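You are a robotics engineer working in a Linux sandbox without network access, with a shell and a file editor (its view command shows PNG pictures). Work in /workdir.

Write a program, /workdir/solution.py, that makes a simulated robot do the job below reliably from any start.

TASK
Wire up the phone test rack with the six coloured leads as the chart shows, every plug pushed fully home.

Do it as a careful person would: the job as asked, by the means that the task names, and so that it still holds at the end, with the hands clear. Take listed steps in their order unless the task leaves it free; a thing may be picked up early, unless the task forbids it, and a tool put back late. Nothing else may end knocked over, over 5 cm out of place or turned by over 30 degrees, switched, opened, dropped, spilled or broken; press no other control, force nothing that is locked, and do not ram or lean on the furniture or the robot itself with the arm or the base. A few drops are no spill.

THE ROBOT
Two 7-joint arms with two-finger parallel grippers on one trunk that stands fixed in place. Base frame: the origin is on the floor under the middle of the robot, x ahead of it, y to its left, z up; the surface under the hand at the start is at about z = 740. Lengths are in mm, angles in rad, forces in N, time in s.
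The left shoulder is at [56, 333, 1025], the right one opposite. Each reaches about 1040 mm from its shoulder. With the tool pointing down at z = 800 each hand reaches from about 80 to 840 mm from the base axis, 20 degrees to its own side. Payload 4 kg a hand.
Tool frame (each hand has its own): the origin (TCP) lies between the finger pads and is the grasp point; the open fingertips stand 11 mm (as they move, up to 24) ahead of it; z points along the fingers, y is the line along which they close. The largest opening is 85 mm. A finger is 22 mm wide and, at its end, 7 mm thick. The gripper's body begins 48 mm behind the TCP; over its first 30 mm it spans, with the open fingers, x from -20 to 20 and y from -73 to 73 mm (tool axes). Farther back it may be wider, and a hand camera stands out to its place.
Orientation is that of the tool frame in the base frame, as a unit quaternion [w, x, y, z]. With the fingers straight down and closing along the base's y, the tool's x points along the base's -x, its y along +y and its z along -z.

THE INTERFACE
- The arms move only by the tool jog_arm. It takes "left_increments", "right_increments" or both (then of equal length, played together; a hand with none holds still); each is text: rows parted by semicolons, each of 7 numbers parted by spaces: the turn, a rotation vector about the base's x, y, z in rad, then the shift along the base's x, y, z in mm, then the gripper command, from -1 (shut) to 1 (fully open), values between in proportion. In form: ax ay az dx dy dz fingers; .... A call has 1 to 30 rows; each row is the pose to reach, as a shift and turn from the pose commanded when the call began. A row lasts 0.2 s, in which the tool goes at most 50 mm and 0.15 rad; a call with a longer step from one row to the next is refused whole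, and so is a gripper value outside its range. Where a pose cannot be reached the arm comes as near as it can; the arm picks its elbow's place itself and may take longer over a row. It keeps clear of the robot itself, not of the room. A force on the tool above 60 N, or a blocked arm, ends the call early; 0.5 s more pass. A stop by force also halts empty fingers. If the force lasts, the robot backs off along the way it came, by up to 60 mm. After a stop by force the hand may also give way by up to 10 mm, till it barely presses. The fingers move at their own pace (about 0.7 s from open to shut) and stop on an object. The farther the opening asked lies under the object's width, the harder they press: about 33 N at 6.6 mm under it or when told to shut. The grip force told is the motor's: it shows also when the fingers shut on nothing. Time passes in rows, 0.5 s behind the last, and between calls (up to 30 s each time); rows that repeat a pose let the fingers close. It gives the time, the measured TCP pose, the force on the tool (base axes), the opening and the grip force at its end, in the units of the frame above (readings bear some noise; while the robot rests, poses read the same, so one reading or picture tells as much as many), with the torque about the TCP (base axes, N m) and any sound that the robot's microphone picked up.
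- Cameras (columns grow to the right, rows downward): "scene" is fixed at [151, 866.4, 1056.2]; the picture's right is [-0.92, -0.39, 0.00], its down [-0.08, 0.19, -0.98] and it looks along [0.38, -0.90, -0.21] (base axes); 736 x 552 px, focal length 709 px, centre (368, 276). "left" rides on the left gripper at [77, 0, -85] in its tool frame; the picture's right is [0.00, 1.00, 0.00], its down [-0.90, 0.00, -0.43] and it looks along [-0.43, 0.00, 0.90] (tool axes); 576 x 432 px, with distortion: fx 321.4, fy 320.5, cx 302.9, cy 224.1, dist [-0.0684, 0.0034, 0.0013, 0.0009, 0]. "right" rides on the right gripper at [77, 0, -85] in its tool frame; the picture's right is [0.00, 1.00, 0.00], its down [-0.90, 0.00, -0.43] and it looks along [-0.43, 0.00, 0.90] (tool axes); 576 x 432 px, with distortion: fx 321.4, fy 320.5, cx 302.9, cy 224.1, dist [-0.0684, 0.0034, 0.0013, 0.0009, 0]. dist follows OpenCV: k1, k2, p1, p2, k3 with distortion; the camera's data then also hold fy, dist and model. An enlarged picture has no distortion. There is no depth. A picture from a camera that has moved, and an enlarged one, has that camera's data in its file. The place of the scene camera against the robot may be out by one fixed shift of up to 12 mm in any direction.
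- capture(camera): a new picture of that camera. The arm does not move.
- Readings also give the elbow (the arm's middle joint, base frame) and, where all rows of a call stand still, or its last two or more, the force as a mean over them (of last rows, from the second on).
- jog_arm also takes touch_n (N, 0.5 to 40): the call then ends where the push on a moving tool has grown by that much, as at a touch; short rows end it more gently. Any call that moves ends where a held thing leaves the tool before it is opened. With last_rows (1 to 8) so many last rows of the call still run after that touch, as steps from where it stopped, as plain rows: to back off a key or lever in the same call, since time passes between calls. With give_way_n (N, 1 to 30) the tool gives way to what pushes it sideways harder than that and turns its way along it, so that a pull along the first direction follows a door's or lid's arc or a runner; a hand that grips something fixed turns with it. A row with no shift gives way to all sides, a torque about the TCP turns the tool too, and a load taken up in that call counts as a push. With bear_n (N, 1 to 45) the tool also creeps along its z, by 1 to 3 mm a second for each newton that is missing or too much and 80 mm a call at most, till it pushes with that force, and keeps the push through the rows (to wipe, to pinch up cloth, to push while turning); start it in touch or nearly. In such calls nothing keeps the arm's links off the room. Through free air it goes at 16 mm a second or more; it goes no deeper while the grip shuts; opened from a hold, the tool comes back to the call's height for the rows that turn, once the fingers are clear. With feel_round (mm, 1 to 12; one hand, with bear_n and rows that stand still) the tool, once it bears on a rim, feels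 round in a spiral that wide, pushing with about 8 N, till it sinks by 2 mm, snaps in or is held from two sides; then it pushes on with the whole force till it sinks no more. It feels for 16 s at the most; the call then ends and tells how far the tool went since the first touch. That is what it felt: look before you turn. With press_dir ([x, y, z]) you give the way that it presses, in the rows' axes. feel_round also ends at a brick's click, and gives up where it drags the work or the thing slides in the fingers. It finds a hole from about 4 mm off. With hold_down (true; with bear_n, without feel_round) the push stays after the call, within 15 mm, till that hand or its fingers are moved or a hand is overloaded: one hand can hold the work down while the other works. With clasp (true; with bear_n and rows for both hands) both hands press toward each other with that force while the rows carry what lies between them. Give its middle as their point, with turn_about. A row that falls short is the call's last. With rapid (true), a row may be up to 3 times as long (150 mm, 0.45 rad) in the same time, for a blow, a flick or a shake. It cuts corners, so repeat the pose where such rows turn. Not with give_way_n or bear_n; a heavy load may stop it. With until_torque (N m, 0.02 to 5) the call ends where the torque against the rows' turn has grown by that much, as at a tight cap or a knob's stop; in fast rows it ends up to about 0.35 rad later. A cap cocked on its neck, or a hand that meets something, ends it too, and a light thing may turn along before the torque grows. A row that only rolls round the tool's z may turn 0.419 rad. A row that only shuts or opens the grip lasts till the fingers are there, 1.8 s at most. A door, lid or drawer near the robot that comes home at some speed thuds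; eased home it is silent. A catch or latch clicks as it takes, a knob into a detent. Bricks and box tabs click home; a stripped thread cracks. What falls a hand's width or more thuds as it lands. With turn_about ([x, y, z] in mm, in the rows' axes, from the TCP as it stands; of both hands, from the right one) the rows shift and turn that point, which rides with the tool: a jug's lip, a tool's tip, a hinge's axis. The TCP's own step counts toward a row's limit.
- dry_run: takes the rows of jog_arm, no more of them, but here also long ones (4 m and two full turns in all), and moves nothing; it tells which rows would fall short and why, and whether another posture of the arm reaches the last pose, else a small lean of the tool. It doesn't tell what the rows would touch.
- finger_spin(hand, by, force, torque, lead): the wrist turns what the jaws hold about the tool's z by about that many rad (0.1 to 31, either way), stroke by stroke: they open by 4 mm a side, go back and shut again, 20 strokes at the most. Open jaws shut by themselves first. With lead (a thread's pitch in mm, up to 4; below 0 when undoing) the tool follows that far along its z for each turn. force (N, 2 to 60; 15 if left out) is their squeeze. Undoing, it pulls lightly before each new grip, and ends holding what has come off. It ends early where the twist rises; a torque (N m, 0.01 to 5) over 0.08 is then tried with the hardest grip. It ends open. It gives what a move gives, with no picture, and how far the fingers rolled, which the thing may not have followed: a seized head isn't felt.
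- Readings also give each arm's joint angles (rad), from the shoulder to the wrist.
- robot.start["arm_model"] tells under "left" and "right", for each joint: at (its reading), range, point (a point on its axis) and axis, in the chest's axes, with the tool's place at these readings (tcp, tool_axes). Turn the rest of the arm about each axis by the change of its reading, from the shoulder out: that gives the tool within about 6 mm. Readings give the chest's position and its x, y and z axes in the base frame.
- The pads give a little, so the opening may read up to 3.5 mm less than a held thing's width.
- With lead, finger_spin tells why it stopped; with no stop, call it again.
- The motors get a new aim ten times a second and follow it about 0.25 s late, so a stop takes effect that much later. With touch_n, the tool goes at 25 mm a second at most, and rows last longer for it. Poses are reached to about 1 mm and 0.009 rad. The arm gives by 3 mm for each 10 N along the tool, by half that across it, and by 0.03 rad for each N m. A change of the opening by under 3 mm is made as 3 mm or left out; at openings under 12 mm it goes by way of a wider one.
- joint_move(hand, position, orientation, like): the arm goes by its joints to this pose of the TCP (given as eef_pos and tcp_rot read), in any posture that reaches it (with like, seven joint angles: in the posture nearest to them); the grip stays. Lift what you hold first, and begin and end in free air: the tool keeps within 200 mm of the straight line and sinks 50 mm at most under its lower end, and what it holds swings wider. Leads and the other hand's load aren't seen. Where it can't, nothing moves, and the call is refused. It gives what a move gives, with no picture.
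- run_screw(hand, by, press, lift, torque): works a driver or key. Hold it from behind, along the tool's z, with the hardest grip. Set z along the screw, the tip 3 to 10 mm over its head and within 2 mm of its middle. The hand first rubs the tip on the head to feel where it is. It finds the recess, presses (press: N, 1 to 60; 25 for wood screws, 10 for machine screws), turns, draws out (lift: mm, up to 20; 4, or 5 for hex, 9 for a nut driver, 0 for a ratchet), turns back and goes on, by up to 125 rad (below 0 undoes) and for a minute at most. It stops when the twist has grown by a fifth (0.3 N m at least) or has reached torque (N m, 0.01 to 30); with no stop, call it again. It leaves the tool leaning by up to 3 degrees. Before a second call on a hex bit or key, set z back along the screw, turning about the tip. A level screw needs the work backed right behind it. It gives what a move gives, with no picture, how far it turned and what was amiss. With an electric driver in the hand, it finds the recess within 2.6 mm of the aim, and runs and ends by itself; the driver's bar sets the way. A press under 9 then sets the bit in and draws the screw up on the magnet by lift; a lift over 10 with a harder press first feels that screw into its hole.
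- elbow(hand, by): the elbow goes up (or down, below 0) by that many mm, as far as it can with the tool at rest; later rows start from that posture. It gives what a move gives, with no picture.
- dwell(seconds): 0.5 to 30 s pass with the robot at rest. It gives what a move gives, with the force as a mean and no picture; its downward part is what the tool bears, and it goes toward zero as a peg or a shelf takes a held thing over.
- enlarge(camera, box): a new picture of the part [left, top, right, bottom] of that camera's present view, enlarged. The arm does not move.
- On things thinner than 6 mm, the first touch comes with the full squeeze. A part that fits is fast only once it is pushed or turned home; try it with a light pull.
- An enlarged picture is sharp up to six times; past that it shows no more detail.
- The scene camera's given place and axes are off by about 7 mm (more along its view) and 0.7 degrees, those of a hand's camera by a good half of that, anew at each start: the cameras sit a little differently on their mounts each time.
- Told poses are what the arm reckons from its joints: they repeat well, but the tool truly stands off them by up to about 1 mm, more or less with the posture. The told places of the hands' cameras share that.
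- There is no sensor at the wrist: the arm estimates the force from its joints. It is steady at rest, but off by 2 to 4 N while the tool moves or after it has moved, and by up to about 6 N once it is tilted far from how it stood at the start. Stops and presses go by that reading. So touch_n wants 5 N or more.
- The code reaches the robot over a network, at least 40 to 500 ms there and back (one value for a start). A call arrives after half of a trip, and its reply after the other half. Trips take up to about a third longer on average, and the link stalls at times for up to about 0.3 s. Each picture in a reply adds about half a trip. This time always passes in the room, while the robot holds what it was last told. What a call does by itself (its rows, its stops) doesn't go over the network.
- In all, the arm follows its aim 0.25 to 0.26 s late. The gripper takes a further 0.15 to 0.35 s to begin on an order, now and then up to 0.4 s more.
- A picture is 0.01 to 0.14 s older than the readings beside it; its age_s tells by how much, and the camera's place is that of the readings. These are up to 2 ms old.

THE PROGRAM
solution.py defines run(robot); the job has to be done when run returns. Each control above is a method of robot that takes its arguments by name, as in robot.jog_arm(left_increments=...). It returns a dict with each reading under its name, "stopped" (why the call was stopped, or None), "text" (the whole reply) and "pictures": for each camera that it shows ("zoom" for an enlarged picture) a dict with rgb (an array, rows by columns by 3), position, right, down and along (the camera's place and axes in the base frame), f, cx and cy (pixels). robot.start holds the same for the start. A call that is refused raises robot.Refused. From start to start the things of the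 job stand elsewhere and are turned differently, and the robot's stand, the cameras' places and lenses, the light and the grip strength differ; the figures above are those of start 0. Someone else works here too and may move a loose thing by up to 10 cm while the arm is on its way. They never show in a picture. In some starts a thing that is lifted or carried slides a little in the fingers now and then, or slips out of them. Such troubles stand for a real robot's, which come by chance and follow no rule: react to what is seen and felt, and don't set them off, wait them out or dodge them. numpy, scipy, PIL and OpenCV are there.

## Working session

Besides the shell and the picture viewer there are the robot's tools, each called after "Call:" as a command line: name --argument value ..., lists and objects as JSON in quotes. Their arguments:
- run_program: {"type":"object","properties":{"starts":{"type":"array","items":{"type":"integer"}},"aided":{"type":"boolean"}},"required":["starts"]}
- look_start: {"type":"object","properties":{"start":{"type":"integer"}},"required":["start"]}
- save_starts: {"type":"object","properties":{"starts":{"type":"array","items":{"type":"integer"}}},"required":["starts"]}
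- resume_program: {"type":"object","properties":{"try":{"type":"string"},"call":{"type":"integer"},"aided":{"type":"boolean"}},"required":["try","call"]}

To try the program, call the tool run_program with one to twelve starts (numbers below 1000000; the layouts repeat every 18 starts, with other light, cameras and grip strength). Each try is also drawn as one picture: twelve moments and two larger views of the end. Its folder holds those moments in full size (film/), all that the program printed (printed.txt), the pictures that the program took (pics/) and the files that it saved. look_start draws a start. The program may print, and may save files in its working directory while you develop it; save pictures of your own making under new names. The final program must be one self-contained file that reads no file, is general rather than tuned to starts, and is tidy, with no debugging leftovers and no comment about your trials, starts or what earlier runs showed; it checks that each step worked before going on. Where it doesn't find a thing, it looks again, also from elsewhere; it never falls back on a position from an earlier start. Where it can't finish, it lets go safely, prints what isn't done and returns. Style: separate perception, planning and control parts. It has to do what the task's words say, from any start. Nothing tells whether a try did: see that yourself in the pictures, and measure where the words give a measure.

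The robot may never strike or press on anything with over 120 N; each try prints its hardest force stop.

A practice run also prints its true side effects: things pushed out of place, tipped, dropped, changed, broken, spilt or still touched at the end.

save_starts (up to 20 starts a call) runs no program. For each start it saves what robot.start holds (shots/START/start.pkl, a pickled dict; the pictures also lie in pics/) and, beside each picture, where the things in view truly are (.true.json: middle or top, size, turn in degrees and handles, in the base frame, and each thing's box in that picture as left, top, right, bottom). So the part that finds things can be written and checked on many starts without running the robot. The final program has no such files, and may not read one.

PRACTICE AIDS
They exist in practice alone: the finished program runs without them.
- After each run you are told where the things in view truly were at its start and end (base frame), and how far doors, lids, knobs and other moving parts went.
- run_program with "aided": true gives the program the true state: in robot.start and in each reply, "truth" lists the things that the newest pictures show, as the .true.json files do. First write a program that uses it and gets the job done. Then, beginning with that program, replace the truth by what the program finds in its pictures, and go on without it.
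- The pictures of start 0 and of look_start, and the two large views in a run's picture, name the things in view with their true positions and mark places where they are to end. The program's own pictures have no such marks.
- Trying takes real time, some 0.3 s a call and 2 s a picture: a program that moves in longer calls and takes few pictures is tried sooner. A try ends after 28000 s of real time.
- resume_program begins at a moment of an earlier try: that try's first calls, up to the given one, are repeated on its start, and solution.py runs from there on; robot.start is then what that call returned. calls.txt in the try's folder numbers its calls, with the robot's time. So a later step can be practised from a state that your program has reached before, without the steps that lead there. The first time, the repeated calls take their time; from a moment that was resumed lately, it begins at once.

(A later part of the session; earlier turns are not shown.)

View /workdir/v/sc0.png

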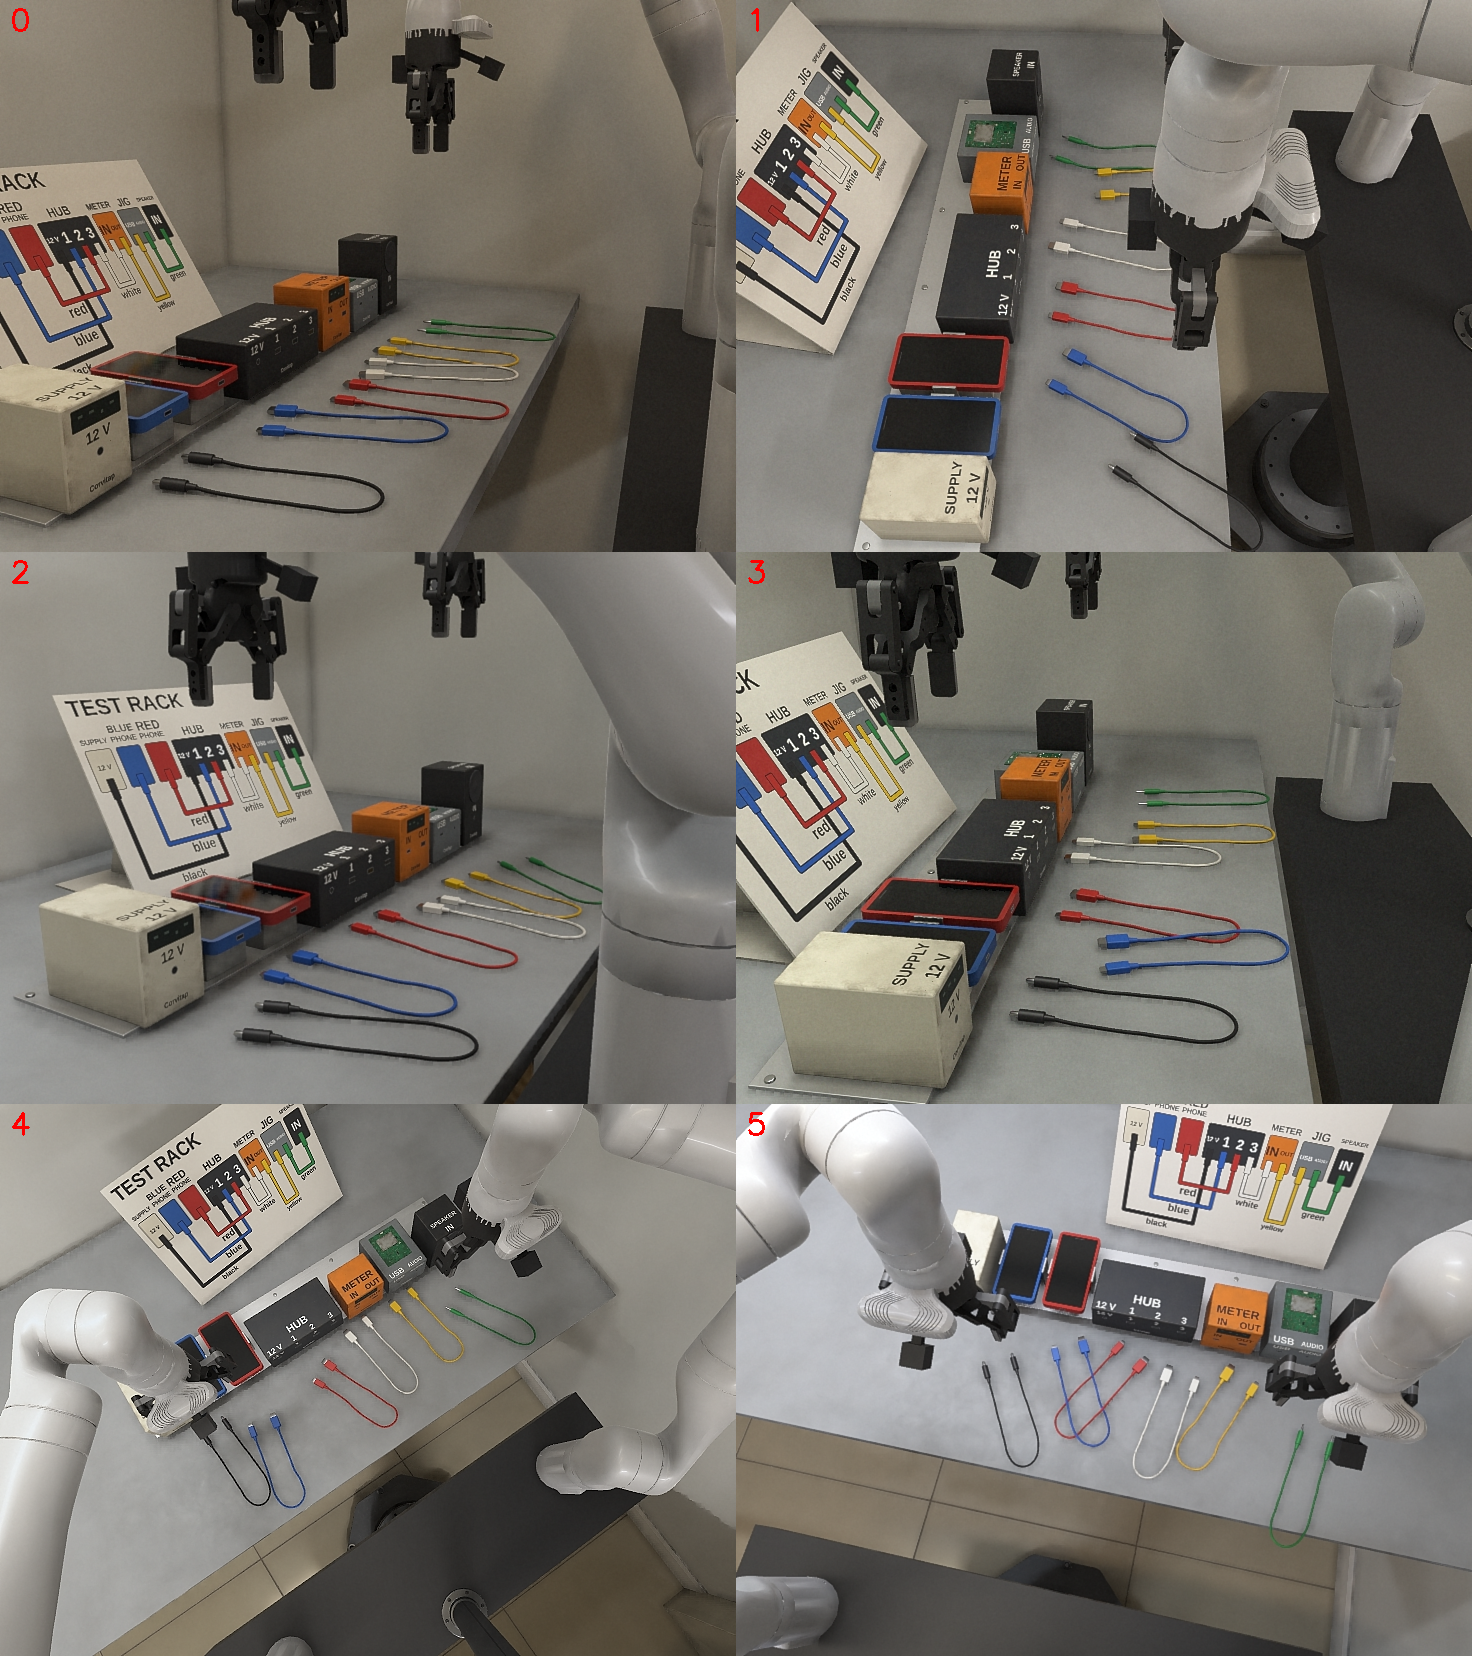

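View /workdir/v/sc1.png

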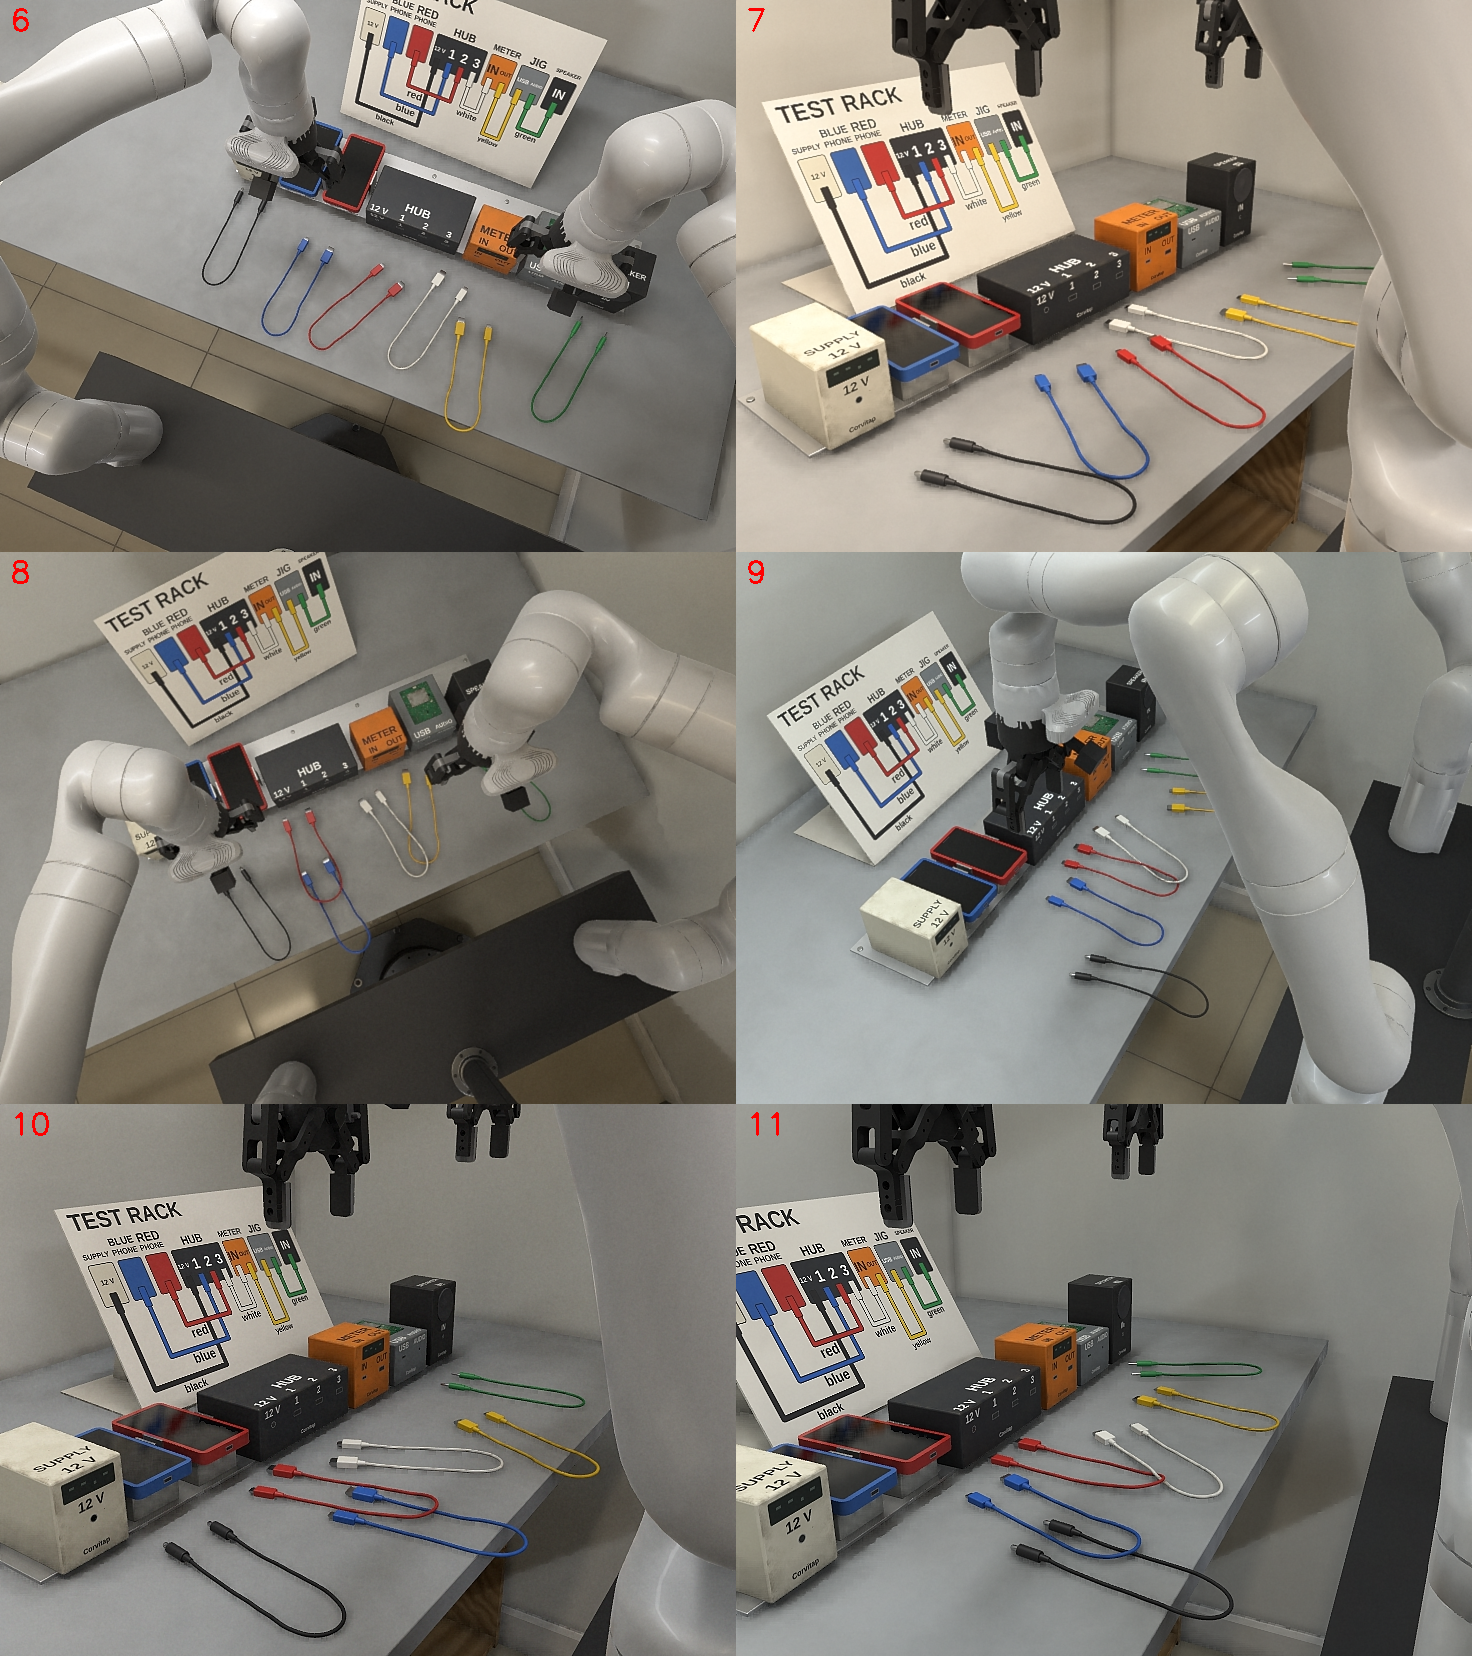

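View /workdir/v/sc2.png

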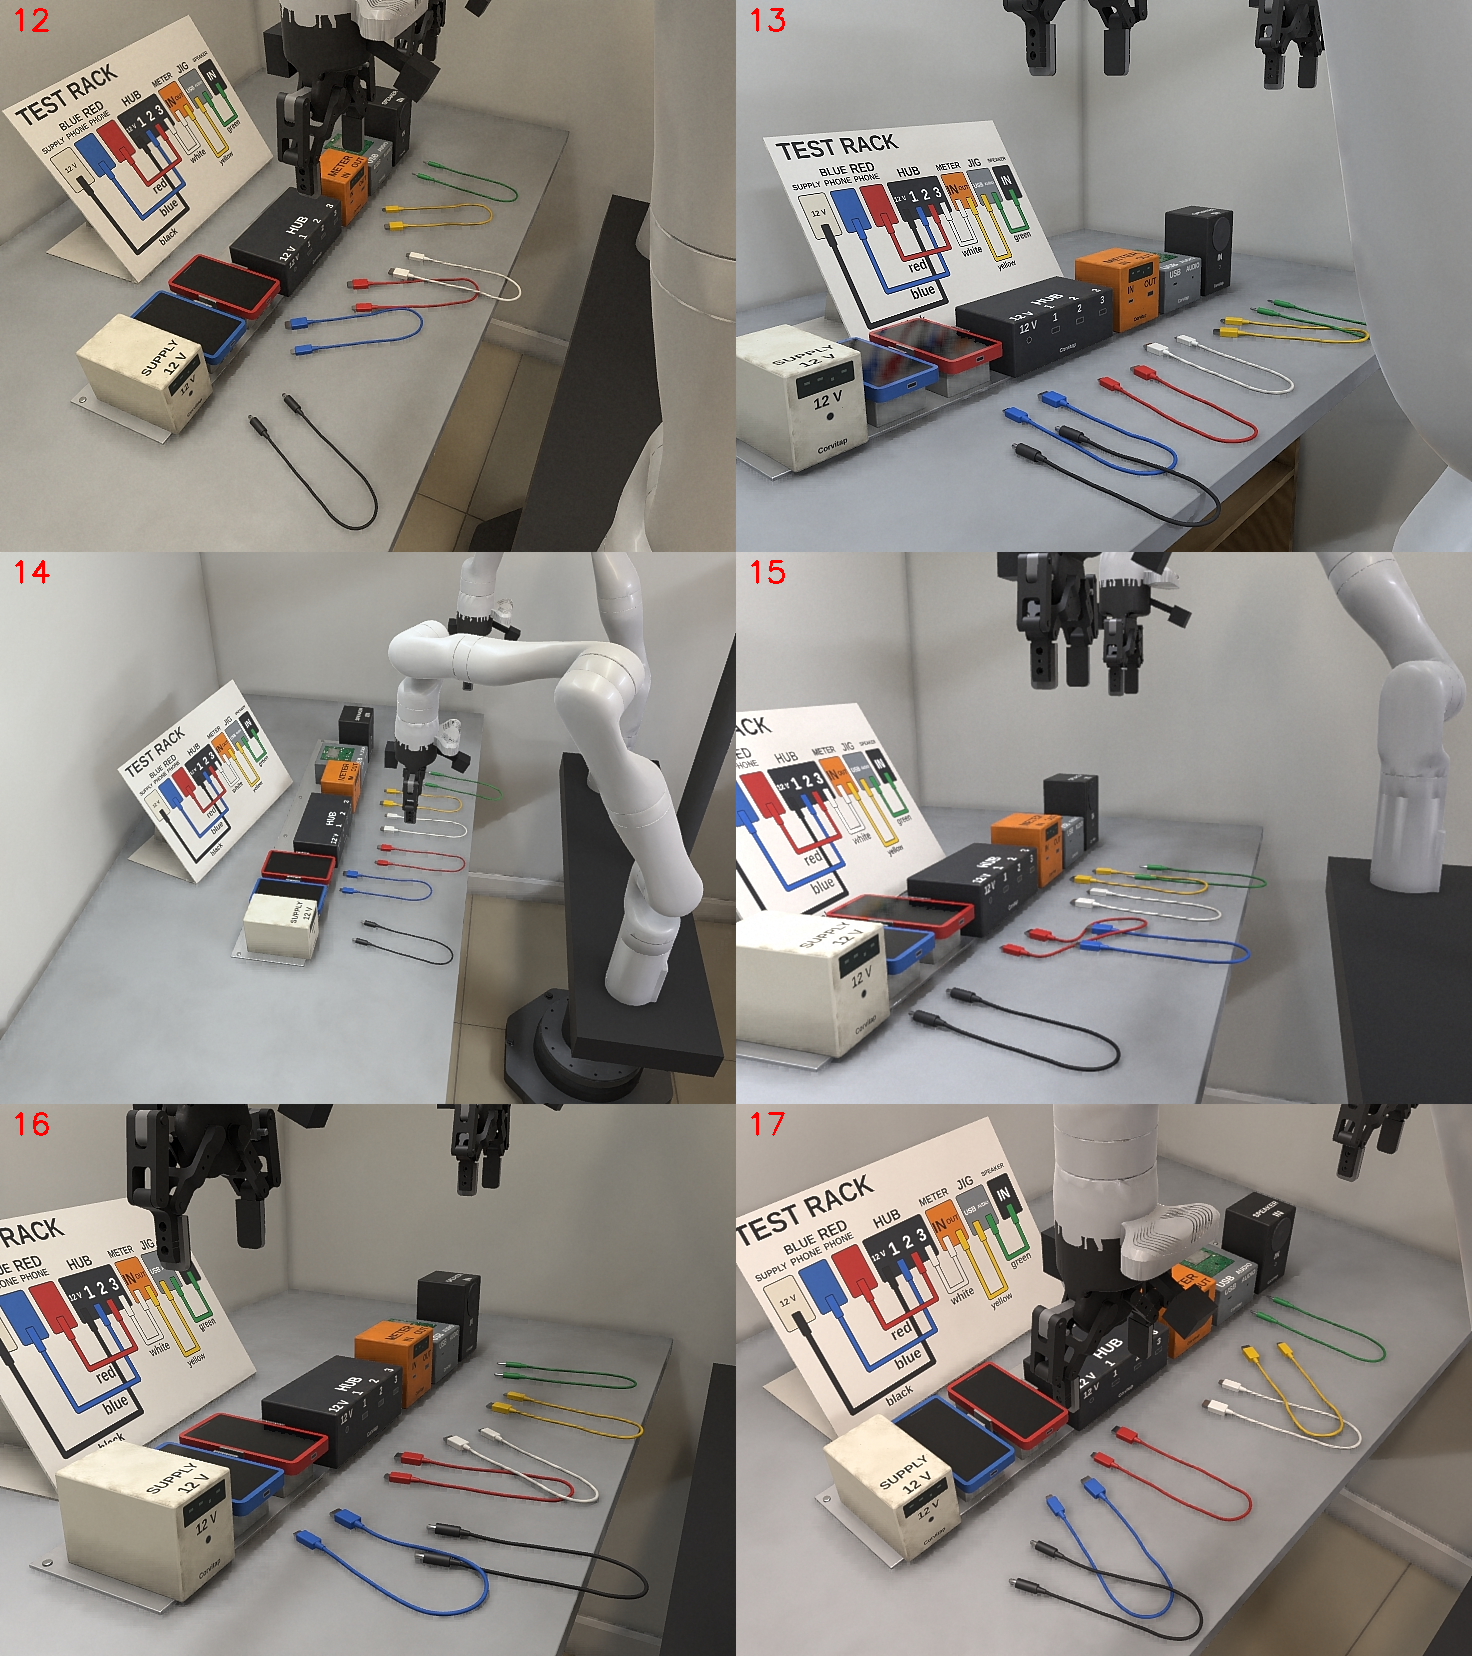

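```bash
cd /workdir; python3 -c "
import json,pickle
names=set()
for i in range(18):
    T={}
    for c in ['scene','left','right']:
        for t in json.load(open(f'shots/{i}/pics/000_{c}.true.json'))['things']:
            names.add(t['name'])
            T[(t['name'],tuple(t['centre']))]=t
    d=pickle.load(open(f'shots/{i}/start.pkl','rb'))
    print(i,d['left_eef_pos'],d['right_eef_pos'])
    print('   ',' | '.join(f\"{k[0].replace(' plug','')} {int(k[1][0])},{int(k[1][1])},{int(k[1][2])} y{int(t['yaw'])} t{t.get('tilt')}\" for k,t in T.items() if 'plug' in k[0]))
print(names)
"

```

```text
0 [427.2, 336.4, 1097.3] [450.0, -93.2, 1031.4]
    black barrel 527,396,745 y-81 t90 | black barrel 535,345,745 y-81 t90 | blue slim 504,259,744 y-75 t90 | blue wide 519,209,744 y-75 t90 | red slim 470,154,744 y-86 t90 | red wide 475,102,744 y-86 t90 | white wide 472,60,744 y-71 t90 | white slim 487,11,744 y-75 t90 | yellow wide 493,-38,744 y-87 t90 | yellow slim 493,-89,744 y-89 t90
1 [423.2, 179.8, 1085.5] [423.5, -180.7, 1072.1]
    black barrel 467,230,745 y-122 t90 | black barrel 440,186,745 y-122 t90 | blue slim 556,114,744 y-117 t90 | blue wide 533,67,744 y-117 t90 | red slim 560,2,744 y-101 t90 | red wide 551,-49,744 y-101 t90 | white wide 568,-125,744 y-102 t90 | white slim 556,-175,744 y-102 t90 | yellow wide 500,-238,744 y-83 t90 | yellow slim 505,-290,744 y-83 t90
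2 [508.0, 192.6, 1021.3] [429.2, -164.7, 1085.2]
    black barrel 382,332,745 y-71 t90 | black barrel 399,282,745 y-71 t90 | blue slim 439,229,744 y-89 t90 | blue wide 442,177,744 y-89 t90 | red slim 432,75,744 y-99 t90 | red wide 425,23,744 y-99 t90 | white wide 390,-28,744 y-83 t90 | white slim 383,-67,744 y-87 t90 | yellow wide 408,-131,744 y-110 t90 | yellow slim 390,-181,744 y-109 t90
3 [506.4, 197.1, 1031.1] [458.2, -291.5, 1040.7]
    black barrel 426,222,745 y-93 t90 | black barrel 424,170,745 y-93 t90 | blue slim 358,134,744 y-71 t90 | blue wide 365,86,745 y-76 t90 | red slim 422,42,744 y-95 t90 | red wide 413,-8,744 y-100 t90 | white wide 438,-105,744 y-88 t90 | white slim 439,-157,744 y-88 t90 | yellow wide 356,-175,744 y-82 t90 | yellow slim 362,-227,744 y-82 t90
4 [520.1, 158.2, 1012.6] [447.3, -308.6, 1080.0]
    black barrel 522,249,745 y-86 t90 | black barrel 526,197,745 y-86 t90 | blue slim 480,161,744 y-101 t90 | blue wide 471,109,744 y-101 t90 | red slim 488,-15,744 y-65 t90 | red wide 510,-55,744 y-69 t90 | white wide 538,-129,744 y-80 t90 | white slim 547,-179,744 y-84 t90 | yellow wide 541,-251,744 y-83 t90 | yellow slim 546,-303,744 y-83 t90
5 [445.8, 112.2, 1087.7] [439.2, -319.9, 1076.9]
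    black barrel 495,163,745 y-60 t90 | black barrel 521,118,745 y-60 t90 | blue slim 552,50,744 y-64 t90 | blue wide 578,5,745 y-62 t87 | red slim 586,-54,744 y-119 t90 | red wide 562,-100,744 y-118 t90 | white wide 554,-149,744 y-99 t90 | white slim 545,-200,744 y-99 t90 | yellow wide 579,-253,744 y-112 t90 | yellow slim 558,-301,744 y-112 t90
6 [512.9, 180.2, 1018.0] [502.6, -206.3, 1034.7]
    black barrel 534,355,745 y-90 t90 | black barrel 535,303,745 y-90 t90 | blue slim 486,196,744 y-95 t90 | blue wide 483,144,744 y-95 t90 | red slim 492,45,744 y-117 t90 | red wide 469,-2,744 y-117 t90 | white wide 517,-70,744 y-104 t90 | white slim 504,-120,744 y-104 t90 | yellow wide 443,-139,744 y-79 t90 | yellow slim 452,-191,744 y-79 t90
7 [456.5, 295.1, 1083.6] [516.2, -170.2, 1031.7]
    black barrel 466,378,745 y-68 t90 | black barrel 485,330,745 y-68 t90 | blue slim 506,200,744 y-117 t90 | blue wide 484,153,744 y-117 t90 | red slim 473,94,744 y-103 t90 | red wide 462,43,744 y-103 t90 | white wide 529,41,744 y-77 t90 | white slim 540,-10,744 y-77 t90 | yellow wide 435,-81,744 y-79 t90 | yellow slim 444,-133,744 y-79 t90
8 [494.7, 224.5, 1014.9] [433.3, -154.8, 1071.1]
    black barrel 461,314,745 y-78 t90 | black barrel 472,263,745 y-78 t90 | blue slim 412,152,744 y-84 t90 | blue wide 418,100,744 y-84 t90 | red slim 531,147,744 y-93 t90 | red wide 530,95,744 y-93 t90 | white wide 504,-20,744 y-75 t90 | white slim 509,-57,744 y-78 t90 | yellow wide 525,-123,744 y-106 t90 | yellow slim 503,-166,744 y-106 t90
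9 [504.0, 202.6, 1038.8] [517.7, -254.4, 1028.6]
    black barrel 437,219,745 y-74 t90 | black barrel 433,179,745 y-77 t90 | blue slim 550,103,744 y-92 t90 | blue wide 537,53,744 y-99 t90 | red slim 569,15,744 y-82 t90 | red wide 568,-29,744 y-87 t90 | white wide 561,-81,744 y-108 t90 | white slim 543,-129,744 y-111 t90 | yellow wide 467,-207,744 y-68 t90 | yellow slim 486,-256,744 y-68 t90
10 [443.2, 120.1, 1055.0] [422.3, -182.6, 1092.8]
    black barrel 517,238,745 y-99 t90 | black barrel 509,186,745 y-99 t90 | blue slim 422,96,744 y-79 t90 | blue wide 433,45,744 y-80 t90 | red slim 524,100,744 y-75 t90 | red wide 538,50,744 y-75 t90 | white wide 491,-8,744 y-62 t90 | white slim 515,-55,744 y-62 t90 | yellow wide 421,-186,744 y-110 t90 | yellow slim 402,-234,744 y-110 t90
11 [490.9, 233.0, 1050.1] [501.3, -210.0, 1054.7]
    black barrel 423,218,745 y-97 t90 | black barrel 417,167,745 y-97 t90 | blue slim 519,151,744 y-107 t90 | blue wide 505,101,744 y-107 t90 | red slim 547,60,744 y-93 t90 | red wide 541,9,744 y-92 t90 | white wide 467,-48,744 y-123 t90 | white slim 438,-91,744 y-126 t90 | yellow wide 466,-188,744 y-100 t90 | yellow slim 455,-239,744 y-100 t90
12 [431.0, 160.0, 1081.9] [490.1, -234.8, 1021.9]
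    black barrel 491,267,745 y-114 t90 | black barrel 470,219,745 y-114 t90 | blue slim 502,131,744 y-54 t90 | blue wide 534,90,744 y-54 t90 | red slim 461,18,744 y-62 t90 | red wide 489,-26,744 y-59 t90 | white wide 439,-76,745 y-86 t87 | white slim 431,-127,744 y-83 t90 | yellow wide 496,-189,744 y-59 t90 | yellow slim 522,-235,744 y-59 t90
13 [452.0, 82.9, 1090.8] [451.0, -304.7, 1075.1]
    black barrel 490,118,745 y-92 t90 | black barrel 483,65,745 y-91 t90 | blue slim 556,66,744 y-96 t90 | blue wide 552,14,744 y-96 t90 | red slim 530,-56,744 y-104 t90 | red wide 519,-107,744 y-104 t90 | white wide 551,-180,744 y-101 t90 | white slim 540,-231,744 y-101 t90 | yellow wide 513,-293,744 y-61 t90 | yellow slim 530,-341,744 y-65 t90
14 [499.6, 212.6, 1040.6] [427.4, -170.1, 1106.6]
    black barrel 583,307,745 y-100 t90 | black barrel 574,256,745 y-100 t90 | blue slim 637,165,744 y-90 t90 | blue wide 639,113,744 y-90 t90 | red slim 576,64,744 y-90 t90 | red wide 578,12,744 y-90 t90 | white wide 581,-55,744 y-89 t90 | white slim 580,-107,744 y-89 t90 | yellow wide 597,-154,744 y-90 t90 | yellow slim 596,-206,744 y-90 t90
15 [434.2, 152.9, 1052.9] [479.2, -256.5, 1032.4]
    black barrel 539,242,745 y-102 t90 | black barrel 528,191,745 y-102 t90 | blue slim 443,35,744 y-89 t90 | blue wide 445,-17,744 y-89 t90 | red slim 525,71,744 y-105 t90 | red wide 512,21,744 y-105 t90 | white wide 495,-105,744 y-95 t90 | white slim 489,-157,744 y-95 t90 | yellow wide 530,-208,744 y-92 t90 | yellow slim 510,-260,744 y-85 t90
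16 [508.0, 368.9, 1036.6] [452.2, -84.1, 1043.3]
    black barrel 359,266,745 y-81 t90 | black barrel 367,215,745 y-81 t90 | blue slim 479,289,744 y-108 t90 | blue wide 464,239,744 y-108 t90 | red slim 452,134,744 y-79 t90 | red wide 460,85,744 y-83 t90 | white wide 426,21,744 y-117 t90 | white slim 398,-23,744 y-119 t90 | yellow wide 411,-113,744 y-96 t90 | yellow slim 404,-165,744 y-96 t90
17 [468.0, 275.9, 1014.6] [442.5, -124.3, 1081.8]
    black barrel 507,354,745 y-68 t90 | black barrel 525,308,746 y-78 t88 | blue slim 561,257,744 y-107 t90 | blue wide 546,207,744 y-100 t90 | red slim 567,164,744 y-82 t90 | red wide 575,113,744 y-82 t90 | white wide 519,-8,744 y-76 t90 | white slim 530,-58,744 y-77 t90 | yellow wide 549,-133,744 y-120 t90 | yellow slim 517,-175,744 y-119 t90
{'blue wide plug', 'yellow wide plug', 'red wide plug', 'black lead', 'red lead', 'black barrel plug', 'white slim plug', 'yellow lead', 'yellow slim plug', 'blue slim plug', 'blue lead', 'green lead', 'white lead', 'white wide plug', 'red slim plug'}
```

```bash
cd /workdir; cat > solution.py <<'EOF'
import numpy as np, pickle
from scipy.spatial.transform import Rotation as Rot
def q2R(q): return Rot.from_quat([q[1],q[2],q[3],q[0]]).as_matrix()
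def tool_R(yaw,tilt):
    R0=np.diag([-1.,1,-1])
    return Rot.from_euler('z',yaw).as_matrix()@Rot.from_euler('y',-tilt).as_matrix()@R0
class B:
    def __init__(s,robot):
        s.r=robot; s.last=robot.start; s.g={'left':1,'right':1}; s.log=[]
    def pose(s,h): return np.array(s.last[h+'_eef_pos']),q2R(s.last[h+'_tcp_rot'])
    def move(s,h,p,R,g=None,**kw):
        if g is not None: s.g[h]=g
        p0,R0=s.pose(h); d=np.array(p)-p0; w=Rot.from_matrix(R@R0.T).as_rotvec()
        n=int(max(1,np.ceil(np.linalg.norm(d)/30),np.ceil(np.linalg.norm(w)/0.1)))
        rows=';'.join(' '.join('%.4f'%v for v in [*(w*k/n),*(d*k/n),s.g[h]]) for k in range(1,n+1))
        s.last=s.r.jog_arm(**{h+'_increments':rows},**kw)
        print(h,np.round(p,1),'->',s.last[h+'_eef_pos'],s.last['stopped'],list(s.last['pictures']))
        return s.last
    def cap(s,h,box=None):
        r=s.r.capture(camera=h) if box is None else s.r.enlarge(camera=h,box=box)
        s.log.append((h,box,dict(s.last),r))
        return r
def run(robot):
    b=B(robot)
    b.move('left',[450,400,950],tool_R(0,0.6))
    print(b.last['text'])
    for y in [-230,-130,-30,70,150]:
        b.move('right',[500,y,830],tool_R(0,0.6))
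        r=b.cap('right')
        r=b.cap('right',[180,110,420,290])
    print(r['text']); print(r.keys()); print({k:v for k,v in r['pictures']['zoom'].items() if k!='rgb'}, r['pictures']['zoom']['rgb'].shape)
    b.move('right',[450,-150,950],tool_R(0,0.6))
    for y in [400,300,210]:
        b.move('left',[520,y,830],tool_R(0,0.6))
        b.cap('left')
        b.cap('left',[180,110,420,290])
    b.move('left',[500,100,950],tool_R(0,0.6))
    b.cap('left')
    b.cap('scene')
    b.cap('scene',[350,0,550,170])
    pickle.dump(b.log,open('log.pkl','wb'))
EOF
```

```text
(no output)
```

Call:
run_program --starts '[0]' --aided true

```text
start 0: the program ran to its end; ended at 22 s after 30 calls; force stops 0; side effects: none; picture: runs/003_start0/film.png
truly, at the start (base frame, mm): black lead middle [426.0, 354.0, 742.0]; black barrel plug middle [527.0, 396.0, 745.0], turned -81.0 degrees; black barrel plug middle [535.0, 345.0, 745.0], turned -81.0 degrees; blue lead middle [410.0, 207.0, 742.0]; blue slim plug middle [504.0, 259.0, 744.0], turned -75.0 degrees; blue wide plug middle [519.0, 209.0, 744.0], turned -75.0 degrees; red lead middle [368.0, 120.0, 742.0]; red slim plug middle [470.0, 154.0, 744.0], turned -86.0 degrees; red wide plug middle [475.0, 102.0, 744.0], turned -86.0 degrees; white lead middle [379.0, 4.0, 742.0]; white wide plug middle [472.0, 60.0, 744.0], turned -71.0 degrees; white slim plug middle [487.0, 11.0, 744.0], turned -75.0 degrees; yellow lead middle [388.0, -67.0, 742.0]; yellow wide plug middle [493.0, -38.0, 744.0], turned -87.0 degrees; yellow slim plug middle [493.0, -89.0, 744.0], turned -89.0 degrees; green lead middle [362.0, -200.0, 742.0]
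truly, at the end (base frame, mm): black lead middle [426.0, 354.0, 742.0]; black barrel plug middle [527.0, 396.0, 745.0], turned -81.0 degrees; black barrel plug middle [535.0, 345.0, 745.0], turned -81.0 degrees; blue lead middle [410.0, 207.0, 742.0]; blue slim plug middle [504.0, 259.0, 744.0], turned -75.0 degrees; blue wide plug middle [519.0, 209.0, 744.0], turned -75.0 degrees; red lead middle [368.0, 120.0, 742.0]; red slim plug middle [470.0, 154.0, 744.0], turned -86.0 degrees; red wide plug middle [475.0, 102.0, 744.0], turned -86.0 degrees; white lead middle [379.0, 4.0, 742.0]; white wide plug middle [472.0, 60.0, 744.0], turned -71.0 degrees; white slim plug middle [487.0, 11.0, 744.0], turned -75.0 degrees; yellow lead middle [388.0, -67.0, 742.0]; yellow wide plug middle [493.0, -38.0, 744.0], turned -87.0 degrees; yellow slim plug middle [493.0, -89.0, 744.0], turned -89.0 degrees; green lead middle [362.0, -200.0, 742.0]
left [450 400 950] -> [449.9, 400.2, 950.5] None []
time_s: 1.9
left_eef_pos: [449.9, 400.2, 950.5]
left_tcp_rot: [0.292, 0.001, 0.956, 0.0]
left_ft_force: [-1.1, -0.8, -0.8]
left_moment: [0.1, -0.54, 0.03]
left_grip_width: 85.1
left_finger_force: 0.1
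left_joint angles: [-1.478, 0.637, -1.674, 2.349, 1.396, 0.639, 2.019]
left_elbow: [70.1, 575.0, 1366.9]
right_eef_pos: [450.0, -93.2, 1031.5]
right_tcp_rot: [0.0, 0.0, 1.0, 0.0]
right_ft_force: [0.1, -0.1, -1.8]
right_moment: [0.18, 0.03, -0.04]
right_grip_width: 85.1
right_finger_force: 0.0
right_joint angles: [0.218, 0.414, -0.492, 1.435, 0.195, 1.342, 2.424]
right_elbow: [224.0, -299.9, 1410.9]
left joints allow a turn about the tool's z of: [1.047, -6.283]
chest position: [0.1, 0.2, 1024.7]
chest axes: [[1.0, 0.0, 0.0], [0.0, 1.0, 0.0], [0.0, 0.0, 1.0]]
right [ 500 -230  830] -> [500.8, -230.6, 830.5] None []
right [ 500 -130  830] -> [499.3, -129.0, 829.1] None []
right [500 -30 830] -> [500.3, -29.5, 830.2] None []
right [500  70 830] -> [499.3, 68.8, 830.1] None []
right [500 150 830] -> [500.1, 149.5, 829.4] None []
2.35 times; it has an f, cx and cy of its own
dict_keys(['stopped', 'text', '2.35 times; it has an f, cx and cy of its own', 'truth', 'pictures'])
{'position': array([387.9, 150.2, 856.2]), 'right': array([ 0.0027,  1.    , -0.0011]), 'down': array([ 5.042e-01, -5.000e-04,  8.636e-01]), 'along': array([ 0.8636, -0.0028, -0.5042]), 'f': 756.1, 'cx': 295.4, 'cy': 276.5, 'age_s': 0.091} (435, 576, 3)
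right [ 450 -150  950] -> [450.1, -150.2, 951.2] None []
left [520 400 830] -> [519.7, 399.2, 829.1] None []
left [520 300 830] -> [520.0, 300.3, 830.8] None []
left [520 210 830] -> [520.2, 210.2, 829.7] None []
left [500 100 950] -> [499.4, 100.2, 950.2] None []
```

```bash
cd /workdir; ls runs/003_start0 runs/003_start0/pics; cat runs/003_start0/calls.txt | cut -c1-200 | head -8; cat > mont.py <<'EOF'
import sys,cv2,numpy as np
def mont(files,out,cols=3,scale=1.0,labels=None):
    ims=[cv2.imread(f) if isinstance(f,str) else f for f in files]
    H=max(i.shape[0] for i in ims); W=max(i.shape[1] for i in ims)
    rows=(len(ims)+cols-1)//cols
    M=np.zeros((rows*H,cols*W,3),np.uint8)
    for k,i in enumerate(ims):
        i=i.copy()
        lab=labels[k] if labels else (files[k].split('/')[-1][:-4] if isinstance(files[k],str) else str(k))
        cv2.putText(i,lab,(5,15),0,0.5,(255,0,255),1)
        M[k//cols*H:k//cols*H+i.shape[0],k%cols*W:k%cols*W+i.shape[1]]=i
    if scale!=1: M=cv2.resize(M,None,fx=scale,fy=scale,interpolation=cv2.INTER_AREA)
    cv2.imwrite(out,M)
if __name__=='__main__':
    mont(sys.argv[3:],sys.argv[1],int(sys.argv[2]))
EOF
python3 mont.py v/a.png 3 runs/003_start0/pics/*zoom*.png;  python3 mont.py v/b.png 3 $(ls runs/003_start0/pics/*.png | grep -v zoom | grep -v 000_)
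```

```text
runs/003_start0:
calls.txt
film
film.png
log.pkl
pics
printed.txt
solution.py

runs/003_start0/pics:
000_left.json
000_left.png
000_right.json
000_right.png
000_scene.json
000_scene.png
004_right.json
004_right.png
005_zoom.json
005_zoom.png
007_right.json
007_right.png
008_zoom.json
008_zoom.png
010_right.json
010_right.png
011_zoom.json
011_zoom.png
014_right.json
014_right.png
015_zoom.json
015_zoom.png
017_right.json
017_right.png
018_zoom.json
018_zoom.png
022_left.json
022_left.png
023_zoom.json
023_zoom.png
025_left.json
025_left.png
026_zoom.json
026_zoom.png
028_left.json
028_left.png
029_zoom.json
029_zoom.png
032_left.json
032_left.png
033_scene.json
033_scene.png
034_zoom.json
034_zoom.png
1 1.9 s jog_arm
2 5.2 s jog_arm
3 5.3 s capture
4 5.5 s enlarge
5 6.9 s jog_arm
6 7.0 s capture
7 7.1 s enlarge
8 8.6 s jog_arm
```

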